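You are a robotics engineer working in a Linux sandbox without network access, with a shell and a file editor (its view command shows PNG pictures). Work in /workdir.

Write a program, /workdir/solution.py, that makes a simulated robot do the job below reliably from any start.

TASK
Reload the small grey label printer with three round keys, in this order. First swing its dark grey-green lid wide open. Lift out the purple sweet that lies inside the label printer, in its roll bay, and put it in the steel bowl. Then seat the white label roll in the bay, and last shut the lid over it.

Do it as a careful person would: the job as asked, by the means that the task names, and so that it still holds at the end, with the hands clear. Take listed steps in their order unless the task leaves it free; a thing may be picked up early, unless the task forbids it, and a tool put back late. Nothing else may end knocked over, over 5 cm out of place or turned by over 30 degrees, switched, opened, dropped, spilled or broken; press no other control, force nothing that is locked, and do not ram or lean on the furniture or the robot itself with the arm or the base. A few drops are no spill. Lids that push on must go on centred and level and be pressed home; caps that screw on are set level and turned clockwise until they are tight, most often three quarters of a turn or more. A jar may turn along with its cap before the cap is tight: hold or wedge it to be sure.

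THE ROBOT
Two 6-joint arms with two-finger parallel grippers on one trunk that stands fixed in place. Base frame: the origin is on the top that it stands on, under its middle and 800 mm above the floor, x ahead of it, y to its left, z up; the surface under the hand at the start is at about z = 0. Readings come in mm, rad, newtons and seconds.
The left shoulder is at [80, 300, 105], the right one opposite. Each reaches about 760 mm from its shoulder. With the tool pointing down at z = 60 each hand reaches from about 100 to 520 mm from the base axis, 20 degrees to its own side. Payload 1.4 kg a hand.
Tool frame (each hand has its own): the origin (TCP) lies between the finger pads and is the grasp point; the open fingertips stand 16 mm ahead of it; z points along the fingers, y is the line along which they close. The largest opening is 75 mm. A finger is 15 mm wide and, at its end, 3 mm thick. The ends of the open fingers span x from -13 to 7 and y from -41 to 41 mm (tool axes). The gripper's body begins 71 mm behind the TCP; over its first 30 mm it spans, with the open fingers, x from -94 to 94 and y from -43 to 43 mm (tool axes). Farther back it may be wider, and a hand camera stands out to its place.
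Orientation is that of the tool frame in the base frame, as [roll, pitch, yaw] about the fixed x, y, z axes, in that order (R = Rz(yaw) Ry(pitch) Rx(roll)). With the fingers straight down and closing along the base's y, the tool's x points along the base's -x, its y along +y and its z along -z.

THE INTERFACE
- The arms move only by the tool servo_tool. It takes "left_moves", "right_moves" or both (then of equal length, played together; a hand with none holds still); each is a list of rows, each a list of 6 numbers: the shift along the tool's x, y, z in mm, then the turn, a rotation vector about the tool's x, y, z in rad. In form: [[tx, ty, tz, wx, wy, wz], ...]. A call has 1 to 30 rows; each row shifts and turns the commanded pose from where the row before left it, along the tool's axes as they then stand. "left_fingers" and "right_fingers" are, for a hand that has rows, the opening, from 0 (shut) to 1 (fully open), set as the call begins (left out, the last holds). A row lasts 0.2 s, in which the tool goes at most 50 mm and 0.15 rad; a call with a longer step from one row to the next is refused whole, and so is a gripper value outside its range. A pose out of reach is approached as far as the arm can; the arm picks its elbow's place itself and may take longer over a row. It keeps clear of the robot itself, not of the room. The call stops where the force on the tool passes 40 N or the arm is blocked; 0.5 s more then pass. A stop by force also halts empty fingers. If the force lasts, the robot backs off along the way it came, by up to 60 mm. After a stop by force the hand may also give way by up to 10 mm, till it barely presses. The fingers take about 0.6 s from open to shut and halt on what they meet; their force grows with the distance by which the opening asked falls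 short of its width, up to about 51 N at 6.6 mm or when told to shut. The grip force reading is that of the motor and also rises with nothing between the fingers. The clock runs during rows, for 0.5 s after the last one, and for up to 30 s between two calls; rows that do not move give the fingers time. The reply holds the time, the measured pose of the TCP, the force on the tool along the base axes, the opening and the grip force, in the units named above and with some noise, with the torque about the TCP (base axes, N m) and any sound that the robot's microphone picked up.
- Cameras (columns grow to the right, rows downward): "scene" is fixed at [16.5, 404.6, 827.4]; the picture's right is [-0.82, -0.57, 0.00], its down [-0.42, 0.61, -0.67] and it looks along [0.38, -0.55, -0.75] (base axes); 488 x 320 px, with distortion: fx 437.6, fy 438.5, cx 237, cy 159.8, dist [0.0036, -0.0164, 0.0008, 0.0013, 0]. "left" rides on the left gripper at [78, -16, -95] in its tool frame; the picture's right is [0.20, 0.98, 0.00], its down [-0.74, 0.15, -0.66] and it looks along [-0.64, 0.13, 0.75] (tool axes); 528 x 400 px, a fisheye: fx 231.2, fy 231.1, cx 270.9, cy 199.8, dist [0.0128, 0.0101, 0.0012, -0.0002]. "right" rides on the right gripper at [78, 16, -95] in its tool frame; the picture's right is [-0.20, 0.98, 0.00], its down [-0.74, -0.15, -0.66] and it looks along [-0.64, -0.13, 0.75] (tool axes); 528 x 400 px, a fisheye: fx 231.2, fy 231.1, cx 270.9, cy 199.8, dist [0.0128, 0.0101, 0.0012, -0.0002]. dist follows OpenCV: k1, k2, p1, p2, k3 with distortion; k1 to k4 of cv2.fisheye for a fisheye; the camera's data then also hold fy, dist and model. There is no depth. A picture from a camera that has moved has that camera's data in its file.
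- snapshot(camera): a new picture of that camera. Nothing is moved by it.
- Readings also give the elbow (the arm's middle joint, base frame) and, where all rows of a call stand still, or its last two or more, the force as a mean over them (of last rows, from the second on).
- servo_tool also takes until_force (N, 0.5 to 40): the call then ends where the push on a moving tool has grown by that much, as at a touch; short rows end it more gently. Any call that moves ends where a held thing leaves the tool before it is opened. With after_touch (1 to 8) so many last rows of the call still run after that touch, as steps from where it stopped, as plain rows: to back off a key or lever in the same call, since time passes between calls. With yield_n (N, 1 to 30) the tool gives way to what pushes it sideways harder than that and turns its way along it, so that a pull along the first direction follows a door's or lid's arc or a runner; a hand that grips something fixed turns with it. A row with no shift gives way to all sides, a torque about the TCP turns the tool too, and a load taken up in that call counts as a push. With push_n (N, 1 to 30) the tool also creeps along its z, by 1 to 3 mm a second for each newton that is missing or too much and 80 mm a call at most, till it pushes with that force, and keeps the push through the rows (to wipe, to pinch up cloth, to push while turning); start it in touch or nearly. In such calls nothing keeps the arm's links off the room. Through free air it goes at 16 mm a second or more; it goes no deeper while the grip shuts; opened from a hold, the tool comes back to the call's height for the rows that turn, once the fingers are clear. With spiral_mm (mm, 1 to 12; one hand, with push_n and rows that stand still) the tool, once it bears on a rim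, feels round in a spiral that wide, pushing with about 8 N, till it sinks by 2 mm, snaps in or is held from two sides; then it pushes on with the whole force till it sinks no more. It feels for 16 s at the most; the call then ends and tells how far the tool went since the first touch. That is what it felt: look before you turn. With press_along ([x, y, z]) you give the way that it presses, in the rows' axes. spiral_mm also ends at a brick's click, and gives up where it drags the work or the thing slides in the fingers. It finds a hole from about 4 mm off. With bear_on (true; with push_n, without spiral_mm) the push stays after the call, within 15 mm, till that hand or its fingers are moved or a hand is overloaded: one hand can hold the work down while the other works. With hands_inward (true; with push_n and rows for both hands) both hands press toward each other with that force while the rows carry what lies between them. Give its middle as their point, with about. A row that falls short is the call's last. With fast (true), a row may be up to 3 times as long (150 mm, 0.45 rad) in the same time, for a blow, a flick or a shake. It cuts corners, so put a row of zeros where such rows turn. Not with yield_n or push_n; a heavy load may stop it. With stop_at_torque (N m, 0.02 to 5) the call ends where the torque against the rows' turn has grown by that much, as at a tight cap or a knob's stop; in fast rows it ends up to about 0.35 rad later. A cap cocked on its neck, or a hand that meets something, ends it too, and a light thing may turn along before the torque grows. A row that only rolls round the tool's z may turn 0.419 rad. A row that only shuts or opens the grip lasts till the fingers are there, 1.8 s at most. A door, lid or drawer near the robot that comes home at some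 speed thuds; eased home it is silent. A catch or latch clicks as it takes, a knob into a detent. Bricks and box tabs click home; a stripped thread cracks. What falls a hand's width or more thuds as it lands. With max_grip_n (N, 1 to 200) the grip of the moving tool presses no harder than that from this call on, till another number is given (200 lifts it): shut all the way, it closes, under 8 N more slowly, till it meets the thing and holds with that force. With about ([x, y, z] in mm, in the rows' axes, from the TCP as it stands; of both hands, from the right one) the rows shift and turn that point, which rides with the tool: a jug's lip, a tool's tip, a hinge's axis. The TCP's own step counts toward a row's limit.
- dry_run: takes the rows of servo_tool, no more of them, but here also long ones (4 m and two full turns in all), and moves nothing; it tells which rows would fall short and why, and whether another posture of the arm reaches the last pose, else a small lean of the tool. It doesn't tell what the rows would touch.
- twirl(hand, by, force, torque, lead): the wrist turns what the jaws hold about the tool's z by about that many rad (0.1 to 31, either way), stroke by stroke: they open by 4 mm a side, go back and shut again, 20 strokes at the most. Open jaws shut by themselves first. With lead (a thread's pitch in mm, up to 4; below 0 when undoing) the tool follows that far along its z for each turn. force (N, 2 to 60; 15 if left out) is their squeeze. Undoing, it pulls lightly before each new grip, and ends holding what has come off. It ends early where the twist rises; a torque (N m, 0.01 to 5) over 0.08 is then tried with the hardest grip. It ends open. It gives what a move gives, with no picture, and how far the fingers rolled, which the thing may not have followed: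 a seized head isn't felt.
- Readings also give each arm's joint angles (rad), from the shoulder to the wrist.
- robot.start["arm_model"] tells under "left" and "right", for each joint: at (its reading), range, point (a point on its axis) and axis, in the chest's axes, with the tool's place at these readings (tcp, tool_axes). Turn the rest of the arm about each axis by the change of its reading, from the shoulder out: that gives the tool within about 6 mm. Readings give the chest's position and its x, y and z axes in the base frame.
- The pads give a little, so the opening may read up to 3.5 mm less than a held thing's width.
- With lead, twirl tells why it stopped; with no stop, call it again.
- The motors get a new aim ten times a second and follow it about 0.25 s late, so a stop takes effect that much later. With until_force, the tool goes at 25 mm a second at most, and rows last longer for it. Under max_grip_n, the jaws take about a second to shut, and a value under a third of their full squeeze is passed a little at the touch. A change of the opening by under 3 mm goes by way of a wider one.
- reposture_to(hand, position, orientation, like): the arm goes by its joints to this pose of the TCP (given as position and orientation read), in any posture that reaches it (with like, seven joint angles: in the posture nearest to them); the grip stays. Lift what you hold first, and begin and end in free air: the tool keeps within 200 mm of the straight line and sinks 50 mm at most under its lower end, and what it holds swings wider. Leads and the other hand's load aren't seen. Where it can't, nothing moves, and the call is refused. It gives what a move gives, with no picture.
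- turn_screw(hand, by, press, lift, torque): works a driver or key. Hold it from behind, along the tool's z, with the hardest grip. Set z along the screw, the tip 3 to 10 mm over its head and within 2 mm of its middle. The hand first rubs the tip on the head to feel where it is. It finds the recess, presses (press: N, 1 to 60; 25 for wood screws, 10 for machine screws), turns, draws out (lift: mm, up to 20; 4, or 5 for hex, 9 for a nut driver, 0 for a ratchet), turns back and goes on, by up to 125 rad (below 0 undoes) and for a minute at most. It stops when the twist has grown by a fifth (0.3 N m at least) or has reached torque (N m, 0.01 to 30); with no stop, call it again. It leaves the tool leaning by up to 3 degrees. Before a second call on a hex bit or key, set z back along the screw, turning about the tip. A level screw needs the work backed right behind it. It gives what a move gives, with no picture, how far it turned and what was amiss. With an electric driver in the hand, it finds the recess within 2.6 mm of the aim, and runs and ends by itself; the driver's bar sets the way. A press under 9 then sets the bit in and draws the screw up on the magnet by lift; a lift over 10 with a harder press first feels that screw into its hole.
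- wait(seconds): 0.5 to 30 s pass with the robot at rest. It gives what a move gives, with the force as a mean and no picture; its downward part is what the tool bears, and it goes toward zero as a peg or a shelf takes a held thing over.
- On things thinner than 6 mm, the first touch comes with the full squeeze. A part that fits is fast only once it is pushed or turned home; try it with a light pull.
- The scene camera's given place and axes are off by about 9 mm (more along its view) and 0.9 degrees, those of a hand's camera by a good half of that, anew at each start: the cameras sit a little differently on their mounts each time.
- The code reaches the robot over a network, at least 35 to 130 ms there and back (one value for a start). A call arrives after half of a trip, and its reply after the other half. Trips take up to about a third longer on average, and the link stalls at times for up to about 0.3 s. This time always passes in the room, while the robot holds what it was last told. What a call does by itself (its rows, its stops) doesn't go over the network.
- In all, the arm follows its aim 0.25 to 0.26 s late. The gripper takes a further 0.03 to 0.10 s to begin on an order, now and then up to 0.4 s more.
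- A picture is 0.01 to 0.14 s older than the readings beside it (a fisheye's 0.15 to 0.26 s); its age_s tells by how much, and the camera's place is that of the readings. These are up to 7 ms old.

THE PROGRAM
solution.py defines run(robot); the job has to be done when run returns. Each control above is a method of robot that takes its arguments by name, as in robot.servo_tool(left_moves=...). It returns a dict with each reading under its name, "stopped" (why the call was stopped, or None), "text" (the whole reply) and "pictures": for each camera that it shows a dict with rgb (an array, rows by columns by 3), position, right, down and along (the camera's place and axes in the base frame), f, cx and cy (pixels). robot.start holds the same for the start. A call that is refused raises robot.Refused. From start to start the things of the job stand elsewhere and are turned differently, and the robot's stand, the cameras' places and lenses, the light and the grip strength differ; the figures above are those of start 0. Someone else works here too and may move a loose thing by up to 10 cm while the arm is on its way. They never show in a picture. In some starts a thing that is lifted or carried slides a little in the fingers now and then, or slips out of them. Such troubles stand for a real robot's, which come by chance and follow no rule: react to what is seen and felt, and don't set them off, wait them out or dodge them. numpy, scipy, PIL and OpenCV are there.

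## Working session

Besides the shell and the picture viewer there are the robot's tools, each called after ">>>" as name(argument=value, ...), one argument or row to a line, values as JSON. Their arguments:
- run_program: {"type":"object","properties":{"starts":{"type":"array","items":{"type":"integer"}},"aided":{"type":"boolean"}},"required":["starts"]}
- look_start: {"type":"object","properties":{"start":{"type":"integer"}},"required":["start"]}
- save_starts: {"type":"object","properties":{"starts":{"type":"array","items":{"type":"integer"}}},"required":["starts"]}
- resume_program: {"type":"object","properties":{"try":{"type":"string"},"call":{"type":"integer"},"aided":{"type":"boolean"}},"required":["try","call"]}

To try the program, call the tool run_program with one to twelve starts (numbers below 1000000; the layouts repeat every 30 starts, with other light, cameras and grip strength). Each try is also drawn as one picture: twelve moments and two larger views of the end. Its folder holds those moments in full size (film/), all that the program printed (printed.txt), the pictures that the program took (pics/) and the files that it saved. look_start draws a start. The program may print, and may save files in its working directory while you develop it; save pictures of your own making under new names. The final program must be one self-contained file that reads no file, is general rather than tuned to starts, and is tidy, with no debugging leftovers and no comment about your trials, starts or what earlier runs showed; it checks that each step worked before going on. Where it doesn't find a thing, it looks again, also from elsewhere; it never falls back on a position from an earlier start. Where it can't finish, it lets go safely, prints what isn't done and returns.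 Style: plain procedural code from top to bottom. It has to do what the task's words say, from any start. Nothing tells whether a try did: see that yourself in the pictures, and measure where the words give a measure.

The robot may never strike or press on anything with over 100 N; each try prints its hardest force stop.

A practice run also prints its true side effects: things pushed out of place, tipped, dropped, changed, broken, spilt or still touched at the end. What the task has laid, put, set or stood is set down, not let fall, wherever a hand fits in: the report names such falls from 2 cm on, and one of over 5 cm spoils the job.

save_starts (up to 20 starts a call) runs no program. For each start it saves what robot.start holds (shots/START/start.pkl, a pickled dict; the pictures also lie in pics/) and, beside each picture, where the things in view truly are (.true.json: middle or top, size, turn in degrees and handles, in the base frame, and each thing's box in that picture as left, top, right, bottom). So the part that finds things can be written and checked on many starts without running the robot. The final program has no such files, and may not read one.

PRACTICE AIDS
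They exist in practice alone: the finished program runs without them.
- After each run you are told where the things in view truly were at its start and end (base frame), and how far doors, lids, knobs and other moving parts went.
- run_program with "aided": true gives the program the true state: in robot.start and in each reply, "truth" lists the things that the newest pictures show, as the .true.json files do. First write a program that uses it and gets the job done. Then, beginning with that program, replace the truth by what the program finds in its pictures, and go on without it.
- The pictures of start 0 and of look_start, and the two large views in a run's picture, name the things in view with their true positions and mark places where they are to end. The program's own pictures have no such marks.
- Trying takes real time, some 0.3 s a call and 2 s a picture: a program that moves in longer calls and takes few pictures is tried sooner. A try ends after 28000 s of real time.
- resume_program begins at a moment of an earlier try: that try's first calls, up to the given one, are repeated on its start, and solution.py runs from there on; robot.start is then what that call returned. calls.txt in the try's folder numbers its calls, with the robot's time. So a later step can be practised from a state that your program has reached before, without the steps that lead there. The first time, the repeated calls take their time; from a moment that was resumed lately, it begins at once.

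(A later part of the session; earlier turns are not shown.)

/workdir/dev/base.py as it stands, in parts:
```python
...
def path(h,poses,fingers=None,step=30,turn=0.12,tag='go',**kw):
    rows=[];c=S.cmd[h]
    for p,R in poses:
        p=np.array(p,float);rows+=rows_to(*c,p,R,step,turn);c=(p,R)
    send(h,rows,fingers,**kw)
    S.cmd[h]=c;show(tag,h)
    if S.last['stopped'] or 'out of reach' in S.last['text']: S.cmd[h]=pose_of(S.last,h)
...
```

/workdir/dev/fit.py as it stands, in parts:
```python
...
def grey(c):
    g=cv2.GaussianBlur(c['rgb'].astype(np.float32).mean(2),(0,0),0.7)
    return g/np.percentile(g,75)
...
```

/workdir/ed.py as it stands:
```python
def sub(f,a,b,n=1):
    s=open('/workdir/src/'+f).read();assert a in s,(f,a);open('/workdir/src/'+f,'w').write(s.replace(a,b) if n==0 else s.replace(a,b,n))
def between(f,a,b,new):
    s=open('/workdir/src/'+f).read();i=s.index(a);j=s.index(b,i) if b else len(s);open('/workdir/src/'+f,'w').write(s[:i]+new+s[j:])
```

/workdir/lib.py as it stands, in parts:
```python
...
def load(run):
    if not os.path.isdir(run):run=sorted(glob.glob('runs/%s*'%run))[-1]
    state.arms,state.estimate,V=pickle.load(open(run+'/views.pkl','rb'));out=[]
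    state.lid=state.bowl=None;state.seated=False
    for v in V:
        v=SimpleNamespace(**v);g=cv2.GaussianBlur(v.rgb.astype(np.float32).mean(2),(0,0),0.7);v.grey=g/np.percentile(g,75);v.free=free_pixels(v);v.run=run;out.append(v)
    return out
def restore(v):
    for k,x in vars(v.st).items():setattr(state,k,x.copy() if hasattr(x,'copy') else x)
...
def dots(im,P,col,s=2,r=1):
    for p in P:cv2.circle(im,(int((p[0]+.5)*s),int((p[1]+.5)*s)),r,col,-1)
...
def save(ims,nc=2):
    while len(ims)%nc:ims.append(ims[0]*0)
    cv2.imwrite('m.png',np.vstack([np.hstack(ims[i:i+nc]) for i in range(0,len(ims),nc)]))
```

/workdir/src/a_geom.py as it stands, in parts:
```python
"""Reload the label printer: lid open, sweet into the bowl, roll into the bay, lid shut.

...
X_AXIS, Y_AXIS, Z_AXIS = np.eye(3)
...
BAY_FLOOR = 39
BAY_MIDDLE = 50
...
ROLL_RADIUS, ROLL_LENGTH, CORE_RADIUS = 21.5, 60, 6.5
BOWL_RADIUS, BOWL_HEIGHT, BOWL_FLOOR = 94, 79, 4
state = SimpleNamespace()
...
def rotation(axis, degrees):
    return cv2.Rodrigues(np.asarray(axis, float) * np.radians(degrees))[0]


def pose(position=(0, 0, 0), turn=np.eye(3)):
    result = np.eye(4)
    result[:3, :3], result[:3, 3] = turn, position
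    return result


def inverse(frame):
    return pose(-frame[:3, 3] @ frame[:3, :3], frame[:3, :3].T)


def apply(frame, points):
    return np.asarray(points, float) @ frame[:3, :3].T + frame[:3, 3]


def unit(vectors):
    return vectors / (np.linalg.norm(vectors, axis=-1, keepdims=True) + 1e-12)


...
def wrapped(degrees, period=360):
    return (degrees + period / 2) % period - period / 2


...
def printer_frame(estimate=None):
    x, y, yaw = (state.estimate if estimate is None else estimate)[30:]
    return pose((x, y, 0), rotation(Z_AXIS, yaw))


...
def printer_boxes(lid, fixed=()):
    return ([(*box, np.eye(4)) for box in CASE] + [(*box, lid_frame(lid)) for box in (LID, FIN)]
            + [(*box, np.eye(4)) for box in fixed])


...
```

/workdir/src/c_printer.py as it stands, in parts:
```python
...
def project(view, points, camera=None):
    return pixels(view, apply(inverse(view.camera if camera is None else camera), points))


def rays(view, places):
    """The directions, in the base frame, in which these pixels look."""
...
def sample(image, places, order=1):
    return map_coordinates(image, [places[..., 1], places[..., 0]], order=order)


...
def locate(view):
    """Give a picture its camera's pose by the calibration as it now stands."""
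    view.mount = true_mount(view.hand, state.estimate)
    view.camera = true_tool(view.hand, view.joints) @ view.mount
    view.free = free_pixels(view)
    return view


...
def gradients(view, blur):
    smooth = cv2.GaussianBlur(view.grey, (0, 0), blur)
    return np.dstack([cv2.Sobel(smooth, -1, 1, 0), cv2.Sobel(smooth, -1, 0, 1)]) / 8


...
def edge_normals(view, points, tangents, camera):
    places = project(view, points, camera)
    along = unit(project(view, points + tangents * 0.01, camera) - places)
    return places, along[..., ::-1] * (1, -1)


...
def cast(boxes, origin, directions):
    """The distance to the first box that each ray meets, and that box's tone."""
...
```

View /workdir/m.png

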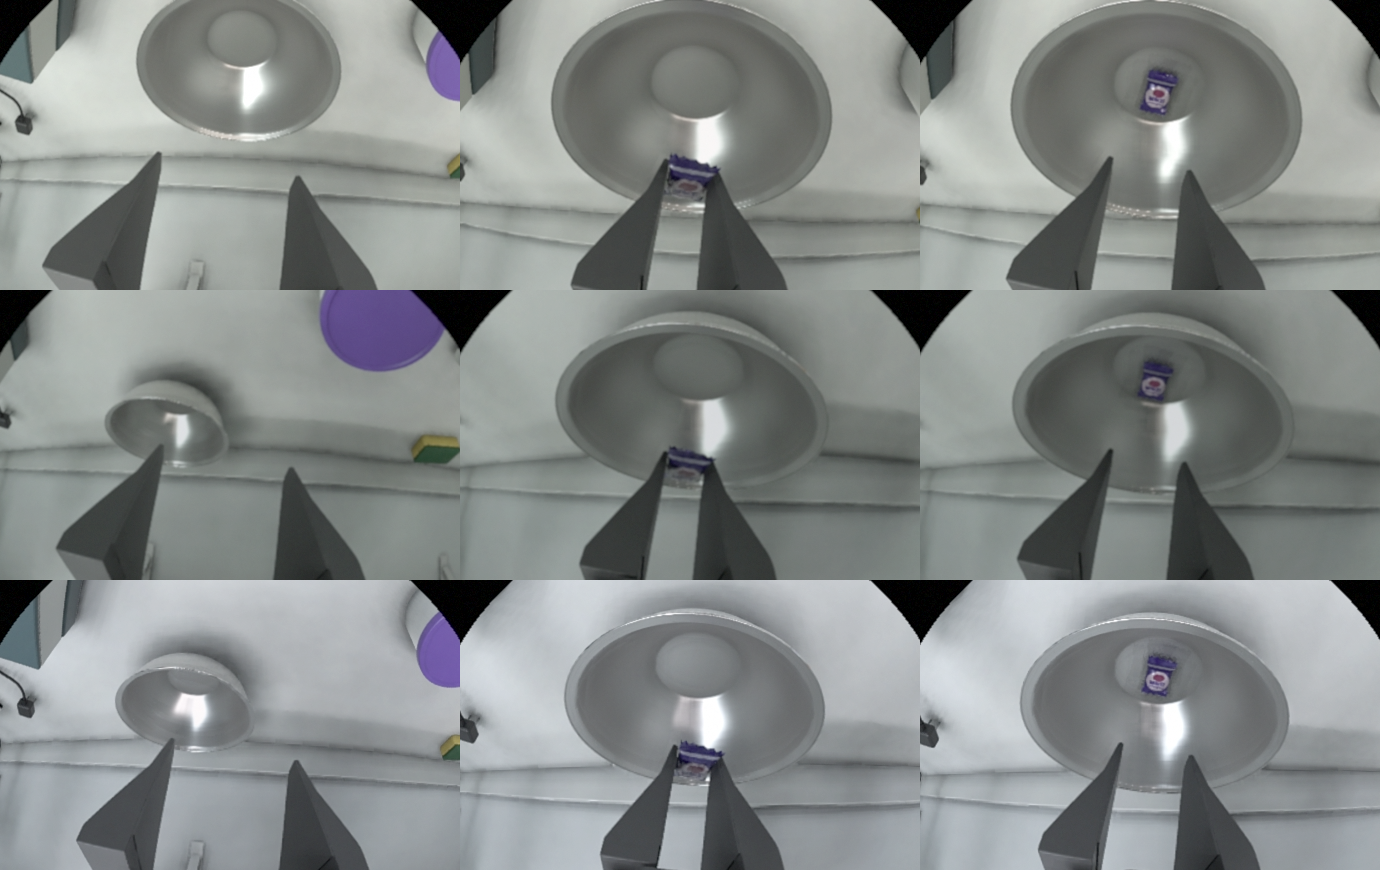

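```bash
cd /workdir && cat > src/d_things.py <<'E'
# ---------------------------------------------------------------- finding the roll and the bowl by their outlines

def printer_depths(view):
    """For each pixel, how far away the printer stands in the way; 0 where the pixel isn't free."""
    camera = inverse(printer_frame()) @ view.camera
    places = np.stack(np.meshgrid(*(np.arange(0, size, 2) + 0.5 for size in view.grey.shape[::-1])), -1)
    sights = rays(view, places).reshape(-1, 3) @ printer_frame()[:3, :3]
    depths = cast(printer_boxes(state.lid)[1:], camera[:3, 3], sights)[0].reshape(places.shape[:2])
    return np.minimum(depths, 1e4).repeat(2, 0).repeat(2, 1) * view.free


def at_pixels(image, places):
    columns = places[..., 0].round().astype(int).clip(0, image.shape[1] - 1)
    rows = places[..., 1].round().astype(int).clip(0, image.shape[0] - 1)
    return image[rows, columns]


def edge_maps(view, spread):
    """For twelve directions of the normal: how clearly a sharp edge, however faint, runs near each pixel."""
    fine = gradients(view, 0.7)
    sharp = np.linalg.norm(fine, axis=2) - np.linalg.norm(gradients(view, 2.5), axis=2)
    grain = np.median(np.abs(sharp[view.free > 0]))
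    clear = np.clip((sharp - grain) / (0.003 + 2 * grain), 0, 1) * view.free
    angle = np.arctan2(fine[..., 1], fine[..., 0])
    shape = cv2.getStructuringElement(cv2.MORPH_ELLIPSE, (2 * spread + 1,) * 2)
    maps = [cv2.dilate((clear * np.cos(angle - k * np.pi / 12) ** 10).astype(np.float32), shape) for k in range(12)]
    return np.dstack([cv2.GaussianBlur(each, (0, 0), 0.8) - cv2.GaussianBlur(each, (0, 0), 14) for each in maps])


def outline_scores(view, maps, depths, points, tangents, weights):
    """How well each of many outlines lies on the picture's edges; what is hidden of it counts a little against it."""
    places, normals = edge_normals(view, points, tangents, view.camera)
    seen = weights * (at_pixels(depths, places) > np.linalg.norm(points - view.camera[:3, 3], axis=-1) + 2)
    direction = (np.arctan2(normals[..., 1], normals[..., 0]) * 12 / np.pi).round().astype(int) % 12
    votes = np.take_along_axis(at_pixels(maps, places), direction[..., None], -1)[..., 0]
    return (votes * seen).sum(1) / (0.7 * seen.sum(1) + 0.3 * weights.sum(1))


def best_match(view, outline, guesses, steps, plausible):
    """Refine the best of many guesses, which lie steps apart. Returns the best one's score and values."""
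    wide, narrow, depths = edge_maps(view, 3), edge_maps(view, 0), printer_depths(view)
    if not len(guesses):
        return 0, None
    scores = np.concatenate([outline_scores(view, wide, depths, *outline(part, 1))
                             for part in np.array_split(guesses, len(guesses) // 2000 + 1)])
    offsets = np.array(list(product(*(np.linspace(-step, step, 7) if step else [0] for step in steps))))
    best = 0, None
    for _ in range(8):
        guess = guesses[scores.argmax()]
        scores[(np.abs(guesses - guess) <= 2 * np.array(steps)).all(1)] = -1
        for scale in (1, 0.5, 0.2):
            fine = outline_scores(view, narrow, depths, *outline(guess + offsets * scale, 2))
            guess = guess + offsets[fine.argmax()] * scale
        if fine.max() > best[0] and plausible(guess):
            best = fine.max(), guess
    return best


def places_in_view(view, height, step, reach):
    """A grid of places at one height that the camera sees, out to some distance from it."""
    span = np.arange(-reach, reach, step)
    grid = np.stack(np.meshgrid(span, span, [0]), -1).reshape(-1, 3) + (*view.camera[:2, 3], height)
    near = np.linalg.norm(grid - view.camera[:3, 3], axis=1) < reach
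    return grid[near & (sample(view.free, project(view, grid), 0) > 0)]


def roll_outline(view, middles, axes, density):
    """The rims and sides of rolls as the camera sees them: points, tangents and weights."""
    middles, axes = middles[:, None], axes[:, None]
    sight = view.camera[:3, 3] - middles
    along = (sight * axes).sum(-1, keepdims=True)
    radial = sight - along * axes
    limit = np.arccos(np.minimum(1, ROLL_RADIUS / np.linalg.norm(radial, axis=-1, keepdims=True)))
    toward = unit(radial)
    across = np.cross(axes, toward)
    around = np.linspace(-np.pi, np.pi, 14 * density, endpoint=False)[:, None]
    stations = np.linspace(-0.43, 0.43, 6 * density)[:, None] * ROLL_LENGTH
    points, tangents, weights = [], [], []
    for side in (-1, 1):
        points.append(middles + axes * side * ROLL_LENGTH / 2
                      + ROLL_RADIUS * (toward * np.cos(around) + across * np.sin(around)))
        tangents.append(across * np.cos(around) - toward * np.sin(around))
        weights.append((np.abs(around) < limit) | (along * side > ROLL_LENGTH / 2 + 10))
        points.append(middles + axes * stations + ROLL_RADIUS * (toward * np.cos(limit) + side * across * np.sin(limit)))
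        tangents.append(axes + 0 * stations)
        weights.append(limit + 0 * stations > 0.2)
    points, tangents, weights = (np.concatenate(part, 1) for part in (points, tangents, weights))
    return points, tangents, weights[..., 0] * np.clip((points[..., 2] - middles[..., 2] + ROLL_RADIUS) / 14, 0.2, 1)


def roll_back(middle, yaw, angles):
    """Points on the upper side of a lying roll, at these angles from its ridge."""
    local = [(s, ROLL_RADIUS * np.sin(angle), ROLL_RADIUS * np.cos(angle))
             for s in np.linspace(-26, 26, 27) for angle in np.radians(angles)]
    return apply(pose(middle, rotation(Z_AXIS, yaw)), local)


def find_roll(view):
    """The roll, lying on the table or in the bay."""
    places = places_in_view(view, ROLL_RADIUS, 5, 340)
    x, y, _ = apply(inverse(printer_frame()), places).T
    places = places[((abs(x) > 78) | (y < -85) | (y > 128)) & (sample(view.grey, project(view, places)) > 0.1)]
    guesses = [(*place, yaw) for place in places for yaw in range(0, 180, 12)]
    for x, y, rise, turn in product(range(-25, 26, 5), range(-35, 36, 5), (0, 6), range(-84, 90, 12)):
        if rise or (abs(y) < 6 and abs(turn) < 13):
            place = apply(printer_frame(), (x, BAY_MIDDLE + y, BAY_FLOOR + ROLL_RADIUS + rise))
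            guesses.append((*place, state.estimate[32] + turn))

    def outline(values, density):
        yaws = np.radians(values[:, 3])
        return roll_outline(view, values[:, :3], np.c_[np.cos(yaws), np.sin(yaws), 0 * yaws], density)

    def white(values):
        places = project(view, roll_back(values[:3], values[3], (-20, 0, 20)))
        free = sample(view.free, places, 0) > 0
        return free.mean() > 0.4 and np.percentile(sample(view.grey, places[free]), 60) > 0.7

    view.score, values = best_match(view, outline, np.array(guesses), (5, 5, 0, 12), white)
    if view.score < 0.0:
        return None
    return SimpleNamespace(middle=values[:3], yaw=values[3])


def find_bowl(view):
    """The place where the bowl stands, from the two circles of its rim."""
    def outline(middles, density):
        angles = np.linspace(0, 2 * np.pi, 30 * density, endpoint=False)
        radial = np.c_[np.cos(angles), np.sin(angles), 0 * angles]
        points = middles[:, None] + np.vstack([radial * BOWL_RADIUS, radial * (BOWL_RADIUS - 8)])
        return points, np.tile(np.cross(Z_AXIS, radial), (2, 1)), np.ones(points.shape[:2])

    view.score, middle = best_match(view, outline, places_in_view(view, BOWL_HEIGHT, 4, 520), (4, 4, 0), lambda _: True)
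    return middle * (1, 1, 0) if view.score > 0.0 else None


E
cat > ev.py <<'E'
exec(open('lib.py').read())
def mine(v,p):
    t=v.T['label printer'];return apply(printer_frame()@inverse(pose([*t['centre'][:2],0],rotation(Z_AXIS,t['yaw']))),p)
def views(pats):
    for run in sorted(sum([glob.glob('runs/%s*'%p) for p in pats],[])):
        if not os.path.exists(run+'/views.pkl'):continue
        V=load(run);T={}
        for v in V:
            for t in v.truth:T[t['name']]=t
            v.T=dict(T)
        for v in V:
            if v.st.lid is None:continue
            restore(v);v.name=run[5:].replace('_start','/')+':%d'%v.n
            if not hasattr(v,'fit'):locate(v)
            yield v
E
cat > t7.py <<'E'
exec(open('ev.py').read())
for v in views(['010','011','012']):
    if v.by[-1] in('calibrate','check_lid','swing_lid','look_at_printer') and v.n%3:continue
    if v.hand=='left' and v.n%2:continue
    t0=time.time();r=find_roll(v);t=v.T.get('label roll')
    if v.load and v.hand=='right':continue
    vis=t is not None and any(x['name']=='label roll' for x in v.truth) and sample(v.free,project(v,mine(v,t['centre']))[None],0)[0]
    e=np.r_[r.middle-mine(v,t['centre']),wrapped(r.yaw-t['yaw'],180)] if t and r else np.ones(4)*99
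    ok=np.abs(e[:3]).max()<15
    if ok or v.score>0.25 or vis:print(v.name,v.by[-1][:7],'%.2f'%v.score,e if ok else ('MISS d=%.0f'%np.linalg.norm(mine(v,t['centre'])-v.camera[:3,3]) if vis else 'neg',r and r.middle.round().tolist()),'%.1fs'%(time.time()-t0) if v.n%10==0 else '')
E
time python3 t7.py
```

```text
Traceback (most recent call last):
  File "/workdir/t7.py", line 5, in <module>
    t0=time.time();r=find_roll(v);t=v.T.get('label roll')
                     ~~~~~~~~~^^^
  File "<string>", line 121, in find_roll
TypeError: 'NoneType' object is not subscriptable

real	0m3.108s
user	0m2.996s
sys	0m0.260s
```

```bash
cd /workdir && sed -i 's/if view.score < 0.0:/if view.score <= 0.0:/' src/d_things.py && time python3 t7.py 2>&1 | cut -c1-100
```

```text
010/0:6 calibra 0.51 ('MISS d=290', [339.0, 115.0, 22.0]) 
010/0:10 search 0.48 [ 1.8 -0.8  0.5 -2. ] 2.6s
010/0:12 put_in_ 0.27 ('neg', [611.0, 156.0, 22.0]) 
010/0:14 search 0.51 [-0.9 -1.1  0.5  0.8] 
010/0:15 pick_up 0.50 [ 1.2 -0.7  0.5 -0.8] 
010/0:17 seat_ro 0.68 [ 1.6  0.5 -0.5  1.5] 
010/0:18 swing_l 0.55 [ 1.1  2.9 -0.5  0.7] 
011/11:4 search 0.31 ('neg', [422.0, 1.0, 22.0]) 
011/11:6 calibra 0.44 ('neg', [333.0, 111.0, 22.0]) 
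011/11:10 search 0.57 [ 2.1 -4.6  0.5  1.2] 2.9s
011/11:12 put_in_ 0.27 ('neg', [545.0, 456.0, 22.0]) 
011/11:14 search 0.52 [-1.1 -3.2  0.5  3.6] 
011/11:15 pick_up 0.56 [ 1.4 -1.3  0.5  0.8] 
011/11:16 search 0.50 [ 2.3 -1.7  0.5  2. ] 
011/11:17 pick_up 0.55 [-0.  -2.1  0.5  1.2] 
011/11:19 seat_ro 0.67 [ 0.5  0.6 -1.5  0.5] 
011/11:21 swing_l 0.51 ('MISS d=177', [367.0, -134.0, 22.0]) 
011/16:9 calibra 0.44 ('neg', [179.0, -21.0, 22.0]) 
011/16:12 swing_l 0.42 ('neg', [397.0, -184.0, 22.0]) 
011/16:15 look_at 0.37 ('neg', [220.0, -18.0, 22.0]) 
011/20:6 calibra 0.36 ('neg', [330.0, 106.0, 22.0]) 
011/20:9 look_at 0.27 ('neg', [285.0, -135.0, 22.0]) 
011/20:12 search 0.36 ('MISS d=427', [437.0, -59.0, 22.0]) 
011/20:16 search 0.55 [-0.3 -1.1  0.5  0.8] 
011/20:17 pick_up 0.54 [-0.7 -1.6  0.5  0. ] 
011/20:19 seat_ro 0.61 [-3.8 -3.5  5.5 -0.1] 
011/20:21 swing_l 0.48 ('MISS d=185', [333.0, -135.0, 22.0]) 
011/6:6 calibra 0.39 [ 1.2 -3.7  0.5  0.4] 
011/6:10 search 0.59 [ 1.7 -2.2  0.5  0. ] 2.0s
011/6:12 put_in_ 0.31 ('neg', [622.0, 125.0, 22.0]) 
011/6:14 search 0.52 [ 1.1 -4.6  0.5  0. ] 
011/6:15 pick_up 0.45 ('MISS d=191', [425.0, -81.0, 22.0]) 
011/6:17 seat_ro 0.67 [ 2.   2.  -0.5 -0.3] 
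011/6:18 swing_l 0.59 [-0.5  3.7 -0.5 -0.3] 
012/34:6 calibra 0.53 ('neg', [332.0, 110.0, 22.0]) 
012/34:9 check_l 0.33 ('neg', [289.0, -131.0, 22.0]) 
012/34:12 pick_up 0.41 ('neg', [307.0, 114.0, 22.0]) 
012/34:15 search 0.52 [ 2.4 -0.7  0.5 -1.4] 
012/34:16 pick_up 0.49 [ 3.4 -2.6  0.5 -0.2] 
012/34:18 seat_ro 0.71 [ 2.6 -0.5 -0.5  0.1] 
012/38:6 calibra 0.36 ('neg', [329.0, 111.0, 22.0]) 
012/38:9 check_l 0.27 ('neg', [286.0, -130.0, 22.0]) 
012/38:12 put_in_ 0.27 ('neg', [594.0, 119.0, 22.0]) 
012/38:14 search 0.31 ('neg', [285.0, -399.0, 22.0]) 
012/38:15 search 0.55 [ 1.2 -1.4  0.5 -1.8] 
012/38:16 pick_up 0.54 [-0.9  1.5  0.5 -1. ] 
012/38:17 search 0.52 [1.4 3.5 0.5 3.8] 
012/38:18 pick_up 0.46 [-0.1  1.8  0.5 -0.2] 
012/38:19 search 0.45 [ 0.7  3.9 -0.5  5.8] 
012/38:20 pick_up 0.51 [-0.1  2.2 -0.5 -0.2] 3.2s
012/38:22 seat_ro 0.70 [ 0.7  1.7 -0.5  0.9] 
012/38:24 look_at 0.28 ('MISS d=252', [288.0, -127.0, 22.0]) 
012/44:4 search 0.32 ('neg', [377.0, 397.0, 22.0]) 
012/44:6 calibra 0.38 ('MISS d=352', [311.0, 100.0, 22.0]) 
012/44:10 search 0.28 ('MISS d=355', [293.0, -159.0, 22.0]) 3.0s
012/44:14 search 0.35 [ -2.8  -7.   -0.5 -24. ] 
012/44:15 pick_up 0.43 [ 0.   0.3 -0.5  0. ] 
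012/49:6 calibra 0.55 ('MISS d=363', [333.0, -4.0, 22.0]) 
012/49:10 search 0.34 ('MISS d=375', [380.0, -231.0, 22.0]) 2.9s
012/49:14 search 0.55 [ 4.4 -1.9  0.5  0. ] 
012/49:15 pick_up 0.46 [ 4.4 -6.1  0.5 -2. ] 
012/49:17 seat_ro 0.68 [-0.5  0.9 -0.5  0.7] 
012/49:18 check_l 0.65 [-0.2  0.7 -0.5 -0.1] 
012/49:21 check_l 0.66 [ 0.3 -0.1 -0.5  0.1] 
012/53:6 calibra 0.48 ('MISS d=365', [332.0, 58.0, 22.0]) 
012/53:10 search 0.34 ('MISS d=374', [387.0, -179.0, 22.0]) 3.2s
012/53:12 put_in_ 0.27 ('neg', [635.0, 172.0, 22.0]) 
012/53:14 search 0.48 [ 2.9 -0.3  0.5 -0.8] 
012/53:15 pick_up 0.61 [ 5.8 -2.6  0.5  0. ] 
012/53:17 seat_ro 0.66 [-1.9 -2.3  5.5  0.3] 
012/53:18 check_l 0.61 [-2.6 -3.6  5.5 -0.5] 
012/53:21 check_l 0.60 [ 2.2  1.8 -0.5 -0.3] 
012/59:4 search 0.31 ('neg', [382.0, 368.0, 22.0]) 
012/59:6 calibra 0.39 ('MISS d=326', [340.0, 167.0, 22.0]) 
012/59:9 check_l 0.47 [-0.1 -1.2  0.5  0. ] 
012/59:10 search 0.40 [ 0.8 -2.1  0.5 -2.8] 2.6s
012/59:14 search 0.37 [-1.7 -3.4  0.5  0.8] 
012/59:15 search 0.41 [2.5 4.  0.5 1.2] 
012/59:16 pick_up 0.42 [ 0.9 -0.2  0.5  0. ] 
012/59:19 seat_ro 0.61 [-3.4 -4.1  5.5 -0.6] 
012/59:21 look_at 0.68 [ 2.1 -0.  -0.5  0.6] 
real	4m56.229s
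user	4m54.233s
sys	0m1.222s
```

```bash
cd /workdir && cat > t7.py <<'E'
exec(open('ed.py').read())
between('d_things.py','def printer_depths','def at_pixels','''def open_depths(view):
    """For each pixel, how far the camera sees before the printer is in the way; 0 where the pixel isn't free."""
    camera = inverse(printer_frame()) @ view.camera
    places = np.stack(np.meshgrid(*(np.arange(0, size, 2) + 0.5 for size in view.grey.shape[::-1])), -1)
    sights = rays(view, places).reshape(-1, 3) @ printer_frame()[:3, :3]
    depths = cast(printer_boxes(state.lid)[1:], camera[:3, 3], sights)[0].reshape(places.shape[:2])
    return np.minimum(depths, 1e4).repeat(2, 0).repeat(2, 1) * view.free


def shrunk(image, by):
    return cv2.erode(image, cv2.getStructuringElement(cv2.MORPH_ELLIPSE, (2 * by + 1,) * 2))


''')
between('d_things.py','def edge_maps','def places_in_view','''def edge_maps(view, spread, usable):
    """For twelve directions of the normal: how clearly a sharp edge, however faint, runs near each pixel."""
    fine = gradients(view, 0.7)
    sharp = np.linalg.norm(fine, axis=2) - np.linalg.norm(gradients(view, 2.5), axis=2)
    grain = np.median(np.abs(sharp[view.free > 0]))
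    clear = np.clip((sharp - grain) / (0.003 + 2 * grain), 0, 1) * usable
    angle = np.arctan2(fine[..., 1], fine[..., 0])
    maps = [-shrunk(-(clear * np.cos(angle - k * np.pi / 12) ** 10).astype(np.float32), spread) for k in range(12)]
    return np.dstack([cv2.GaussianBlur(each, (0, 0), 0.8) - cv2.GaussianBlur(each, (0, 0), 14) for each in maps])


def outline_scores(view, maps, depths, points, tangents, weights):
    """How well each of many outlines lies on the picture's edges; what is hidden of it counts half against it."""
    places, normals = edge_normals(view, points, tangents, view.camera)
    seen = weights * (at_pixels(depths, places) > np.linalg.norm(points - view.camera[:3, 3], axis=-1))
    direction = (np.arctan2(normals[..., 1], normals[..., 0]) * 12 / np.pi).round().astype(int) % 12
    votes = np.take_along_axis(at_pixels(maps, places), direction[..., None], -1)[..., 0]
    return 2 * (votes * seen).sum(1) / (seen + weights).sum(1)


def best_match(view, depths, outline, guesses, steps, plausible=None):
    """Refine the best of many guesses, which lie steps apart. Returns the best one's score and values."""
    best = 0, None
    if not len(guesses):
        return best
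    wide, narrow, guesses = edge_maps(view, 3, depths > 0), edge_maps(view, 0, depths > 0), np.array(guesses, float)
    scores = np.concatenate([outline_scores(view, wide, depths, *outline(part, 1))
                             for part in np.array_split(guesses, len(guesses) // 1000 + 1)])
    offsets = np.array(list(product(*(np.linspace(-step, step, 7) if step else [0] for step in steps))))
    for _ in range(8):
        guess = guesses[scores.argmax()]
        scores[(np.abs(guesses - guess) <= 1.5 * np.array(steps)).all(1)] = -1
        for scale in (1, 0.5, 0.2):
            fine = outline_scores(view, narrow, depths, *outline(guess + offsets * scale, 2))
            guess = guess + offsets[fine.argmax()] * scale
        if fine.max() > best[0] and (plausible is None or plausible(guess)):
            best = fine.max(), guess
    return best


''')
between('d_things.py','def find_roll','def find_bowl','''def find_roll(view):
    """The roll, lying in the bay or on the table. There, the edges of dark things and of the printer mislead."""
    def outline(values, density):
        yaws = np.radians(values[:, 3])
        return roll_outline(view, values[:, :3], np.c_[np.cos(yaws), np.sin(yaws), 0 * yaws], density)

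    def white(values):
        points = roll_back(values[:3], values[3], (-20, 0, 20))
        places = project(view, points)
        seen = at_pixels(depths, places) > np.linalg.norm(points - view.camera[:3, 3], axis=1)
        return seen.mean() > 0.5 and np.percentile(sample(view.grey, places[seen]), 60) > 0.7

    depths = open_depths(view)
    in_printer = [(*apply(printer_frame(), (x, BAY_MIDDLE + y, BAY_FLOOR + ROLL_RADIUS + 1)), yaw)
                  for x, y, yaw in product(range(-25, 26, 5), range(-35, 36, 5), range(0, 180, 12))]
    score, values = best_match(view, depths, outline, in_printer * (state.lid > 45), (5, 5, 0, 12), white)
    view.bay=score
    if score < 0.45:
        places = places_in_view(view, ROLL_RADIUS, 5, 320)
        x, y, _ = apply(inverse(printer_frame()), places).T
        on_table = [(*place, yaw) for place in places[(abs(x) > 78) | (y < -85) | (y > 128)] for yaw in range(0, 180, 12)]
        light = shrunk(depths, 5) * shrunk(np.uint8(view.grey > 0.45), 3)
        score, values = best_match(view, light, outline, on_table, (5, 5, 0, 12), white)
    view.score=score
    return SimpleNamespace(middle=values[:3], yaw=values[3]) if score > 0.0 else None


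''')
sub('d_things.py','''    view.score, middle = best_match(view, outline, places_in_view(view, BOWL_HEIGHT, 4, 520), (4, 4, 0), lambda _: True)''','''    view.score, middle = best_match(view, open_depths(view), outline, places_in_view(view, BOWL_HEIGHT, 4, 520), (4, 4, 0))''')
E
python3 t7.py; cat > evroll.py <<'E'
exec(open('ev.py').read())
for v in views(sys.argv[1:]):
    if v.by[-1] in('calibrate','check_lid','swing_lid','look_at_printer') and v.n%3:continue
    if v.hand=='left' and v.n%2:continue
    if v.load and v.hand=='right':continue
    t0=time.time();r=find_roll(v);t=v.T.get('label roll')
    vis=t is not None and any(x['name']=='label roll' for x in v.truth) and sample(v.free,project(v,mine(v,t['centre']))[None],0)[0] and np.linalg.norm(mine(v,t['centre'])-v.camera[:3,3])<320
    e=np.r_[r.middle-mine(v,t['centre']),wrapped(r.yaw-t['yaw'],180)] if t and r else np.ones(4)*99
    ok=np.abs(e[:3]).max()<15
    if ok or v.score>0.22 or vis or v.bay>.25:print(v.name,v.by[-1][:4],'%.2f/%.2f'%(v.bay,v.score),e.round().astype(int).tolist() if ok else ('MISS d=%.0f'%np.linalg.norm(mine(v,t['centre'])-v.camera[:3,3]) if vis else 'neg',r and r.middle.round().astype(int).tolist()[:2]))
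E
export OMP_NUM_THREADS=1; (python3 evroll.py 010 011 012_start34 > o1.txt &) ; python3 evroll.py 012_start38 012_start4 012_start5 > o2.txt; sleep 15; paste o1.txt o2.txt | column -t -s$'\t'
```

```text
Traceback (most recent call last):
  File "/workdir/evroll.py", line 6, in <module>
    t0=time.time();r=find_roll(v);t=v.T.get('label roll')
                     ~~~~~~~~~^^^
  File "<string>", line 116, in find_roll
TypeError: can't multiply sequence by non-int of type 'numpy.bool'
Traceback (most recent call last):
  File "/workdir/evroll.py", line 6, in <module>
    t0=time.time();r=find_roll(v);t=v.T.get('label roll')
                     ~~~~~~~~~^^^
  File "<string>", line 116, in find_roll
TypeError: can't multiply sequence by non-int of type 'numpy.bool'
bash: column: command not found
```

```bash
cd /workdir && sed -i 's/in_printer \* (state.lid > 45)/in_printer if state.lid > 45 else []/' src/d_things.py; export OMP_NUM_THREADS=1; (python3 evroll.py 010 011 012_start34 > o1.txt &) ; python3 evroll.py 012_start38 012_start4 012_start5 > o2.txt; sleep 15; paste o1.txt o2.txt
```

```text
010/0:6 cali 0.00/0.45 [-1, 0, 1, 1]	012/38:6 cali 0.00/0.24 ('neg', [235, -81])
010/0:10 sear 0.00/0.51 [2, -1, 0, -2]	012/38:12 put_ 0.00/0.32 ('neg', [577, 91])
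010/0:12 put_ 0.00/0.24 ('neg', [608, 156])	012/38:14 sear 0.00/0.27 ('neg', [293, -401])
010/0:14 sear 0.00/0.53 [-1, -1, 0, 1]	012/38:15 sear 0.00/0.54 [1, -1, 1, -2]
010/0:15 pick 0.00/0.51 [1, -1, 0, -1]	012/38:16 pick 0.00/0.54 [-1, 2, 1, -1]
010/0:17 seat 0.71/0.71 [1, 1, 0, 1]	012/38:17 sear 0.30/0.51 [1, 3, 1, 4]
010/0:18 swin 0.54/0.54 [0, 2, 0, 1]	012/38:18 pick 0.00/0.47 [0, 2, 1, 0]
011/11:6 cali 0.00/0.23 ('neg', [250, -93])	012/38:19 sear 0.34/0.43 [1, 4, 0, 6]
011/11:10 sear 0.00/0.34 [3, -1, 1, -2]	012/38:20 pick 0.00/0.51 [0, 2, 0, 0]
011/11:12 put_ 0.00/0.27 ('neg', [615, 38])	012/38:22 seat 0.72/0.72 [1, 2, 1, 0]
011/11:14 sear 0.00/0.43 [-1, -3, 1, 4]	012/38:24 look 0.00/0.11 ('MISS d=252', [143, 4])
011/11:15 pick 0.00/0.57 [1, -1, 1, 0]	012/44:6 cali 0.00/0.23 ('neg', [281, -158])
011/11:16 sear 0.00/0.49 [2, -2, 1, 2]	012/44:12 put_ 0.00/0.22 ('neg', [475, 256])
011/11:17 pick 0.00/0.53 [0, -1, 1, 0]	012/44:14 sear 0.00/0.26 [1, -2, 0, -3]
011/11:19 seat 0.69/0.69 [0, 1, 0, 0]	012/44:15 pick 0.00/0.45 [0, 0, 0, 0]
011/11:21 swin 0.00/0.28 ('MISS d=177', [384, -133])	012/49:6 cali 0.00/0.26 ('neg', [204, -149])
011/16:6 sear 0.00/0.23 ('neg', [461, 76])	012/49:14 sear 0.00/0.48 [4, -2, 1, 2]
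011/20:6 cali 0.00/0.26 ('neg', [241, -87])	012/49:15 pick 0.00/0.46 [4, -6, 1, -2]
011/20:14 put_ 0.00/0.26 ('neg', [491, 171])	012/49:17 seat 0.70/0.70 [-1, 1, 1, 0]
011/20:16 sear 0.00/0.57 [0, -1, 1, 1]	012/49:18 chec 0.65/0.65 [-1, 0, 1, 1]
011/20:17 pick 0.00/0.51 [0, -1, 1, 1]	012/49:21 chec 0.65/0.65 [0, 0, 1, 0]
011/20:19 seat 0.64/0.64 [1, 1, 1, 0]	012/53:6 cali 0.00/0.26 ('neg', [236, -258])
011/20:21 swin 0.00/0.20 ('MISS d=185', [182, 93])	012/53:12 put_ 0.00/0.26 ('neg', [633, 171])
011/6:6 cali 0.00/0.27 [2, -6, 1, 0]	012/53:14 sear 0.00/0.47 [3, 0, 1, -1]
011/6:10 sear 0.00/0.55 [2, -2, 1, 0]	012/53:15 pick 0.00/0.58 [5, -2, 1, 0]
011/6:12 put_ 0.00/0.28 ('neg', [622, 124])	012/53:17 seat 0.57/0.57 [3, 2, 1, 0]
011/6:14 sear 0.00/0.54 [1, -5, 1, 0]	012/53:18 chec 0.65/0.65 [2, 1, 1, 0]
011/6:15 pick 0.00/0.43 [3, -6, 1, -1]	012/53:21 chec 0.65/0.65 [1, 0, 1, 0]
011/6:17 seat 0.69/0.69 [1, 1, 1, 0]	012/59:4 sear 0.00/0.29 ('neg', [382, 368])
011/6:18 swin 0.58/0.58 [-1, 3, 1, 0]	012/59:6 cali 0.00/0.44 [0, -1, 1, -3]
012/34:6 cali 0.00/0.28 ('neg', [229, -72])	012/59:9 chec 0.00/0.36 [0, -1, 1, 0]
012/34:12 pick 0.00/0.22 ('neg', [400, 83])	012/59:10 sear 0.00/0.26 ('neg', [297, -96])
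012/34:15 sear 0.00/0.39 [2, -1, 1, -1]	012/59:12 put_ 0.00/0.25 ('neg', [357, 146])
012/34:16 pick 0.35/0.49 [3, -3, 1, 0]	012/59:14 sear 0.00/0.28 ('neg', [306, -346])
012/34:18 seat 0.72/0.72 [2, -1, 1, 0]	012/59:15 sear 0.26/0.24 ('neg', [-113, -87])
	012/59:16 pick 0.12/0.48 [1, 0, 1, 0]
	012/59:19 seat 0.64/0.64 [0, 1, 0, -1]
	012/59:21 look 0.68/0.68 [2, -1, 0, 0]
```

```bash
cd /workdir && cat >> ev.py <<'E'
def drawroll(v,mid,axis,im=None,col=(0,255,0),s=3):
    im=big(v,s) if im is None else im
    P,_,w=roll_outline(v,np.array([mid],float),np.array([axis],float),2);dots(im,project(v,P[0][w[0]>0]),col,s);return im
def ax(yaw):return rotation(Z_AXIS,yaw)[:,0]
def cut(im,p,s=3,w=150,h=130):return cv2.getRectSubPix(im,(w*s,h*s),(float(p[0]*s),float(p[1]*s)))
E
cat > t7.py <<'E'
exec(open('ev.py').read())
ims=[]
for v in views(['011_start6','012_start49','012_start53','012_start59','012_start44']):
    if v.name in('011/6:15','012/49:15','012/53:15','012/59:14','012/59:15','012/44:14'):
        r=find_roll(v);t=v.T['label roll'];m=mine(v,t['centre'])
        im=drawroll(v,r.middle,ax(r.yaw));drawroll(v,m,ax(t['yaw']),im,(0,0,255));ims.append(cut(im,project(v,m)))
        print(v.name,v.camera[:3,3],m,state.estimate[15:30],v.joints)
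save(ims,3)
E
python3 t7.py
```

```text
011/6:15 [117.8  22.3 107.9] [ 225.9 -108.8   21. ] [ 0.2 -0.3  0.6  0.8  0.3 -3.3  4.1  5.1  1.6 -0.1 -0.  -0.3  0.1 -0.1  0.1] [1.2 0.2 1.8 1.5 2.1 2. ]
012/44:14 [ 101.5 -250.7  221. ] [ 311.5 -208.7   22. ] [ 0.8 -0.4  0.1  2.   2.6 -2.5  3.8  0.9 -5.4  0.8 -0.1 -0.3 -0.6 -0.7  1. ] [ 0.6 -0.5  2.1  1.2  1.5  0.1]
012/49:15 [ 116.2 -394.8  186.1] [ 214.3 -353.4   21. ] [ 0.7  0.4 -0.3  1.3  1.2 -1.9  4.4 -3.2 -7.2  0.8  0.  -0.1 -0.7 -3.1  0.7] [-0.1 -0.6  2.4  1.2  1.6 -0.8]
012/53:15 [ 157.8 -175.3  115.4] [ 272.7 -300.5   21. ] [ 0.5  0.   0.1  0.6 -0.1 -1.9  3.9 -2.4 -2.3  0.4  0.1 -0.  -0.3 -1.4  1. ] [ 0.6 -0.4  2.3  1.1  2.2  1.2]
012/59:14 [ 101.4 -242.7  218.2] [ 309.1 -120.8   21. ] [-0.1  0.5  0.3 -2.2 -1.3 -0.   0.1  6.9 -0.2  0.9 -0.4 -0.4  0.2 -1.6 -2.1] [ 0.6 -0.5  2.1  1.2  1.6 -0. ]
012/59:15 [  54.7 -229.8  217.8] [ 309.1 -120.8   21. ] [-0.1  0.5  0.3 -2.2 -1.3 -0.   0.1  6.9 -0.2  0.9 -0.4 -0.4  0.2 -1.6 -2.1] [ 1.3 -0.5  2.1  1.2  1.6 -0. ]
```

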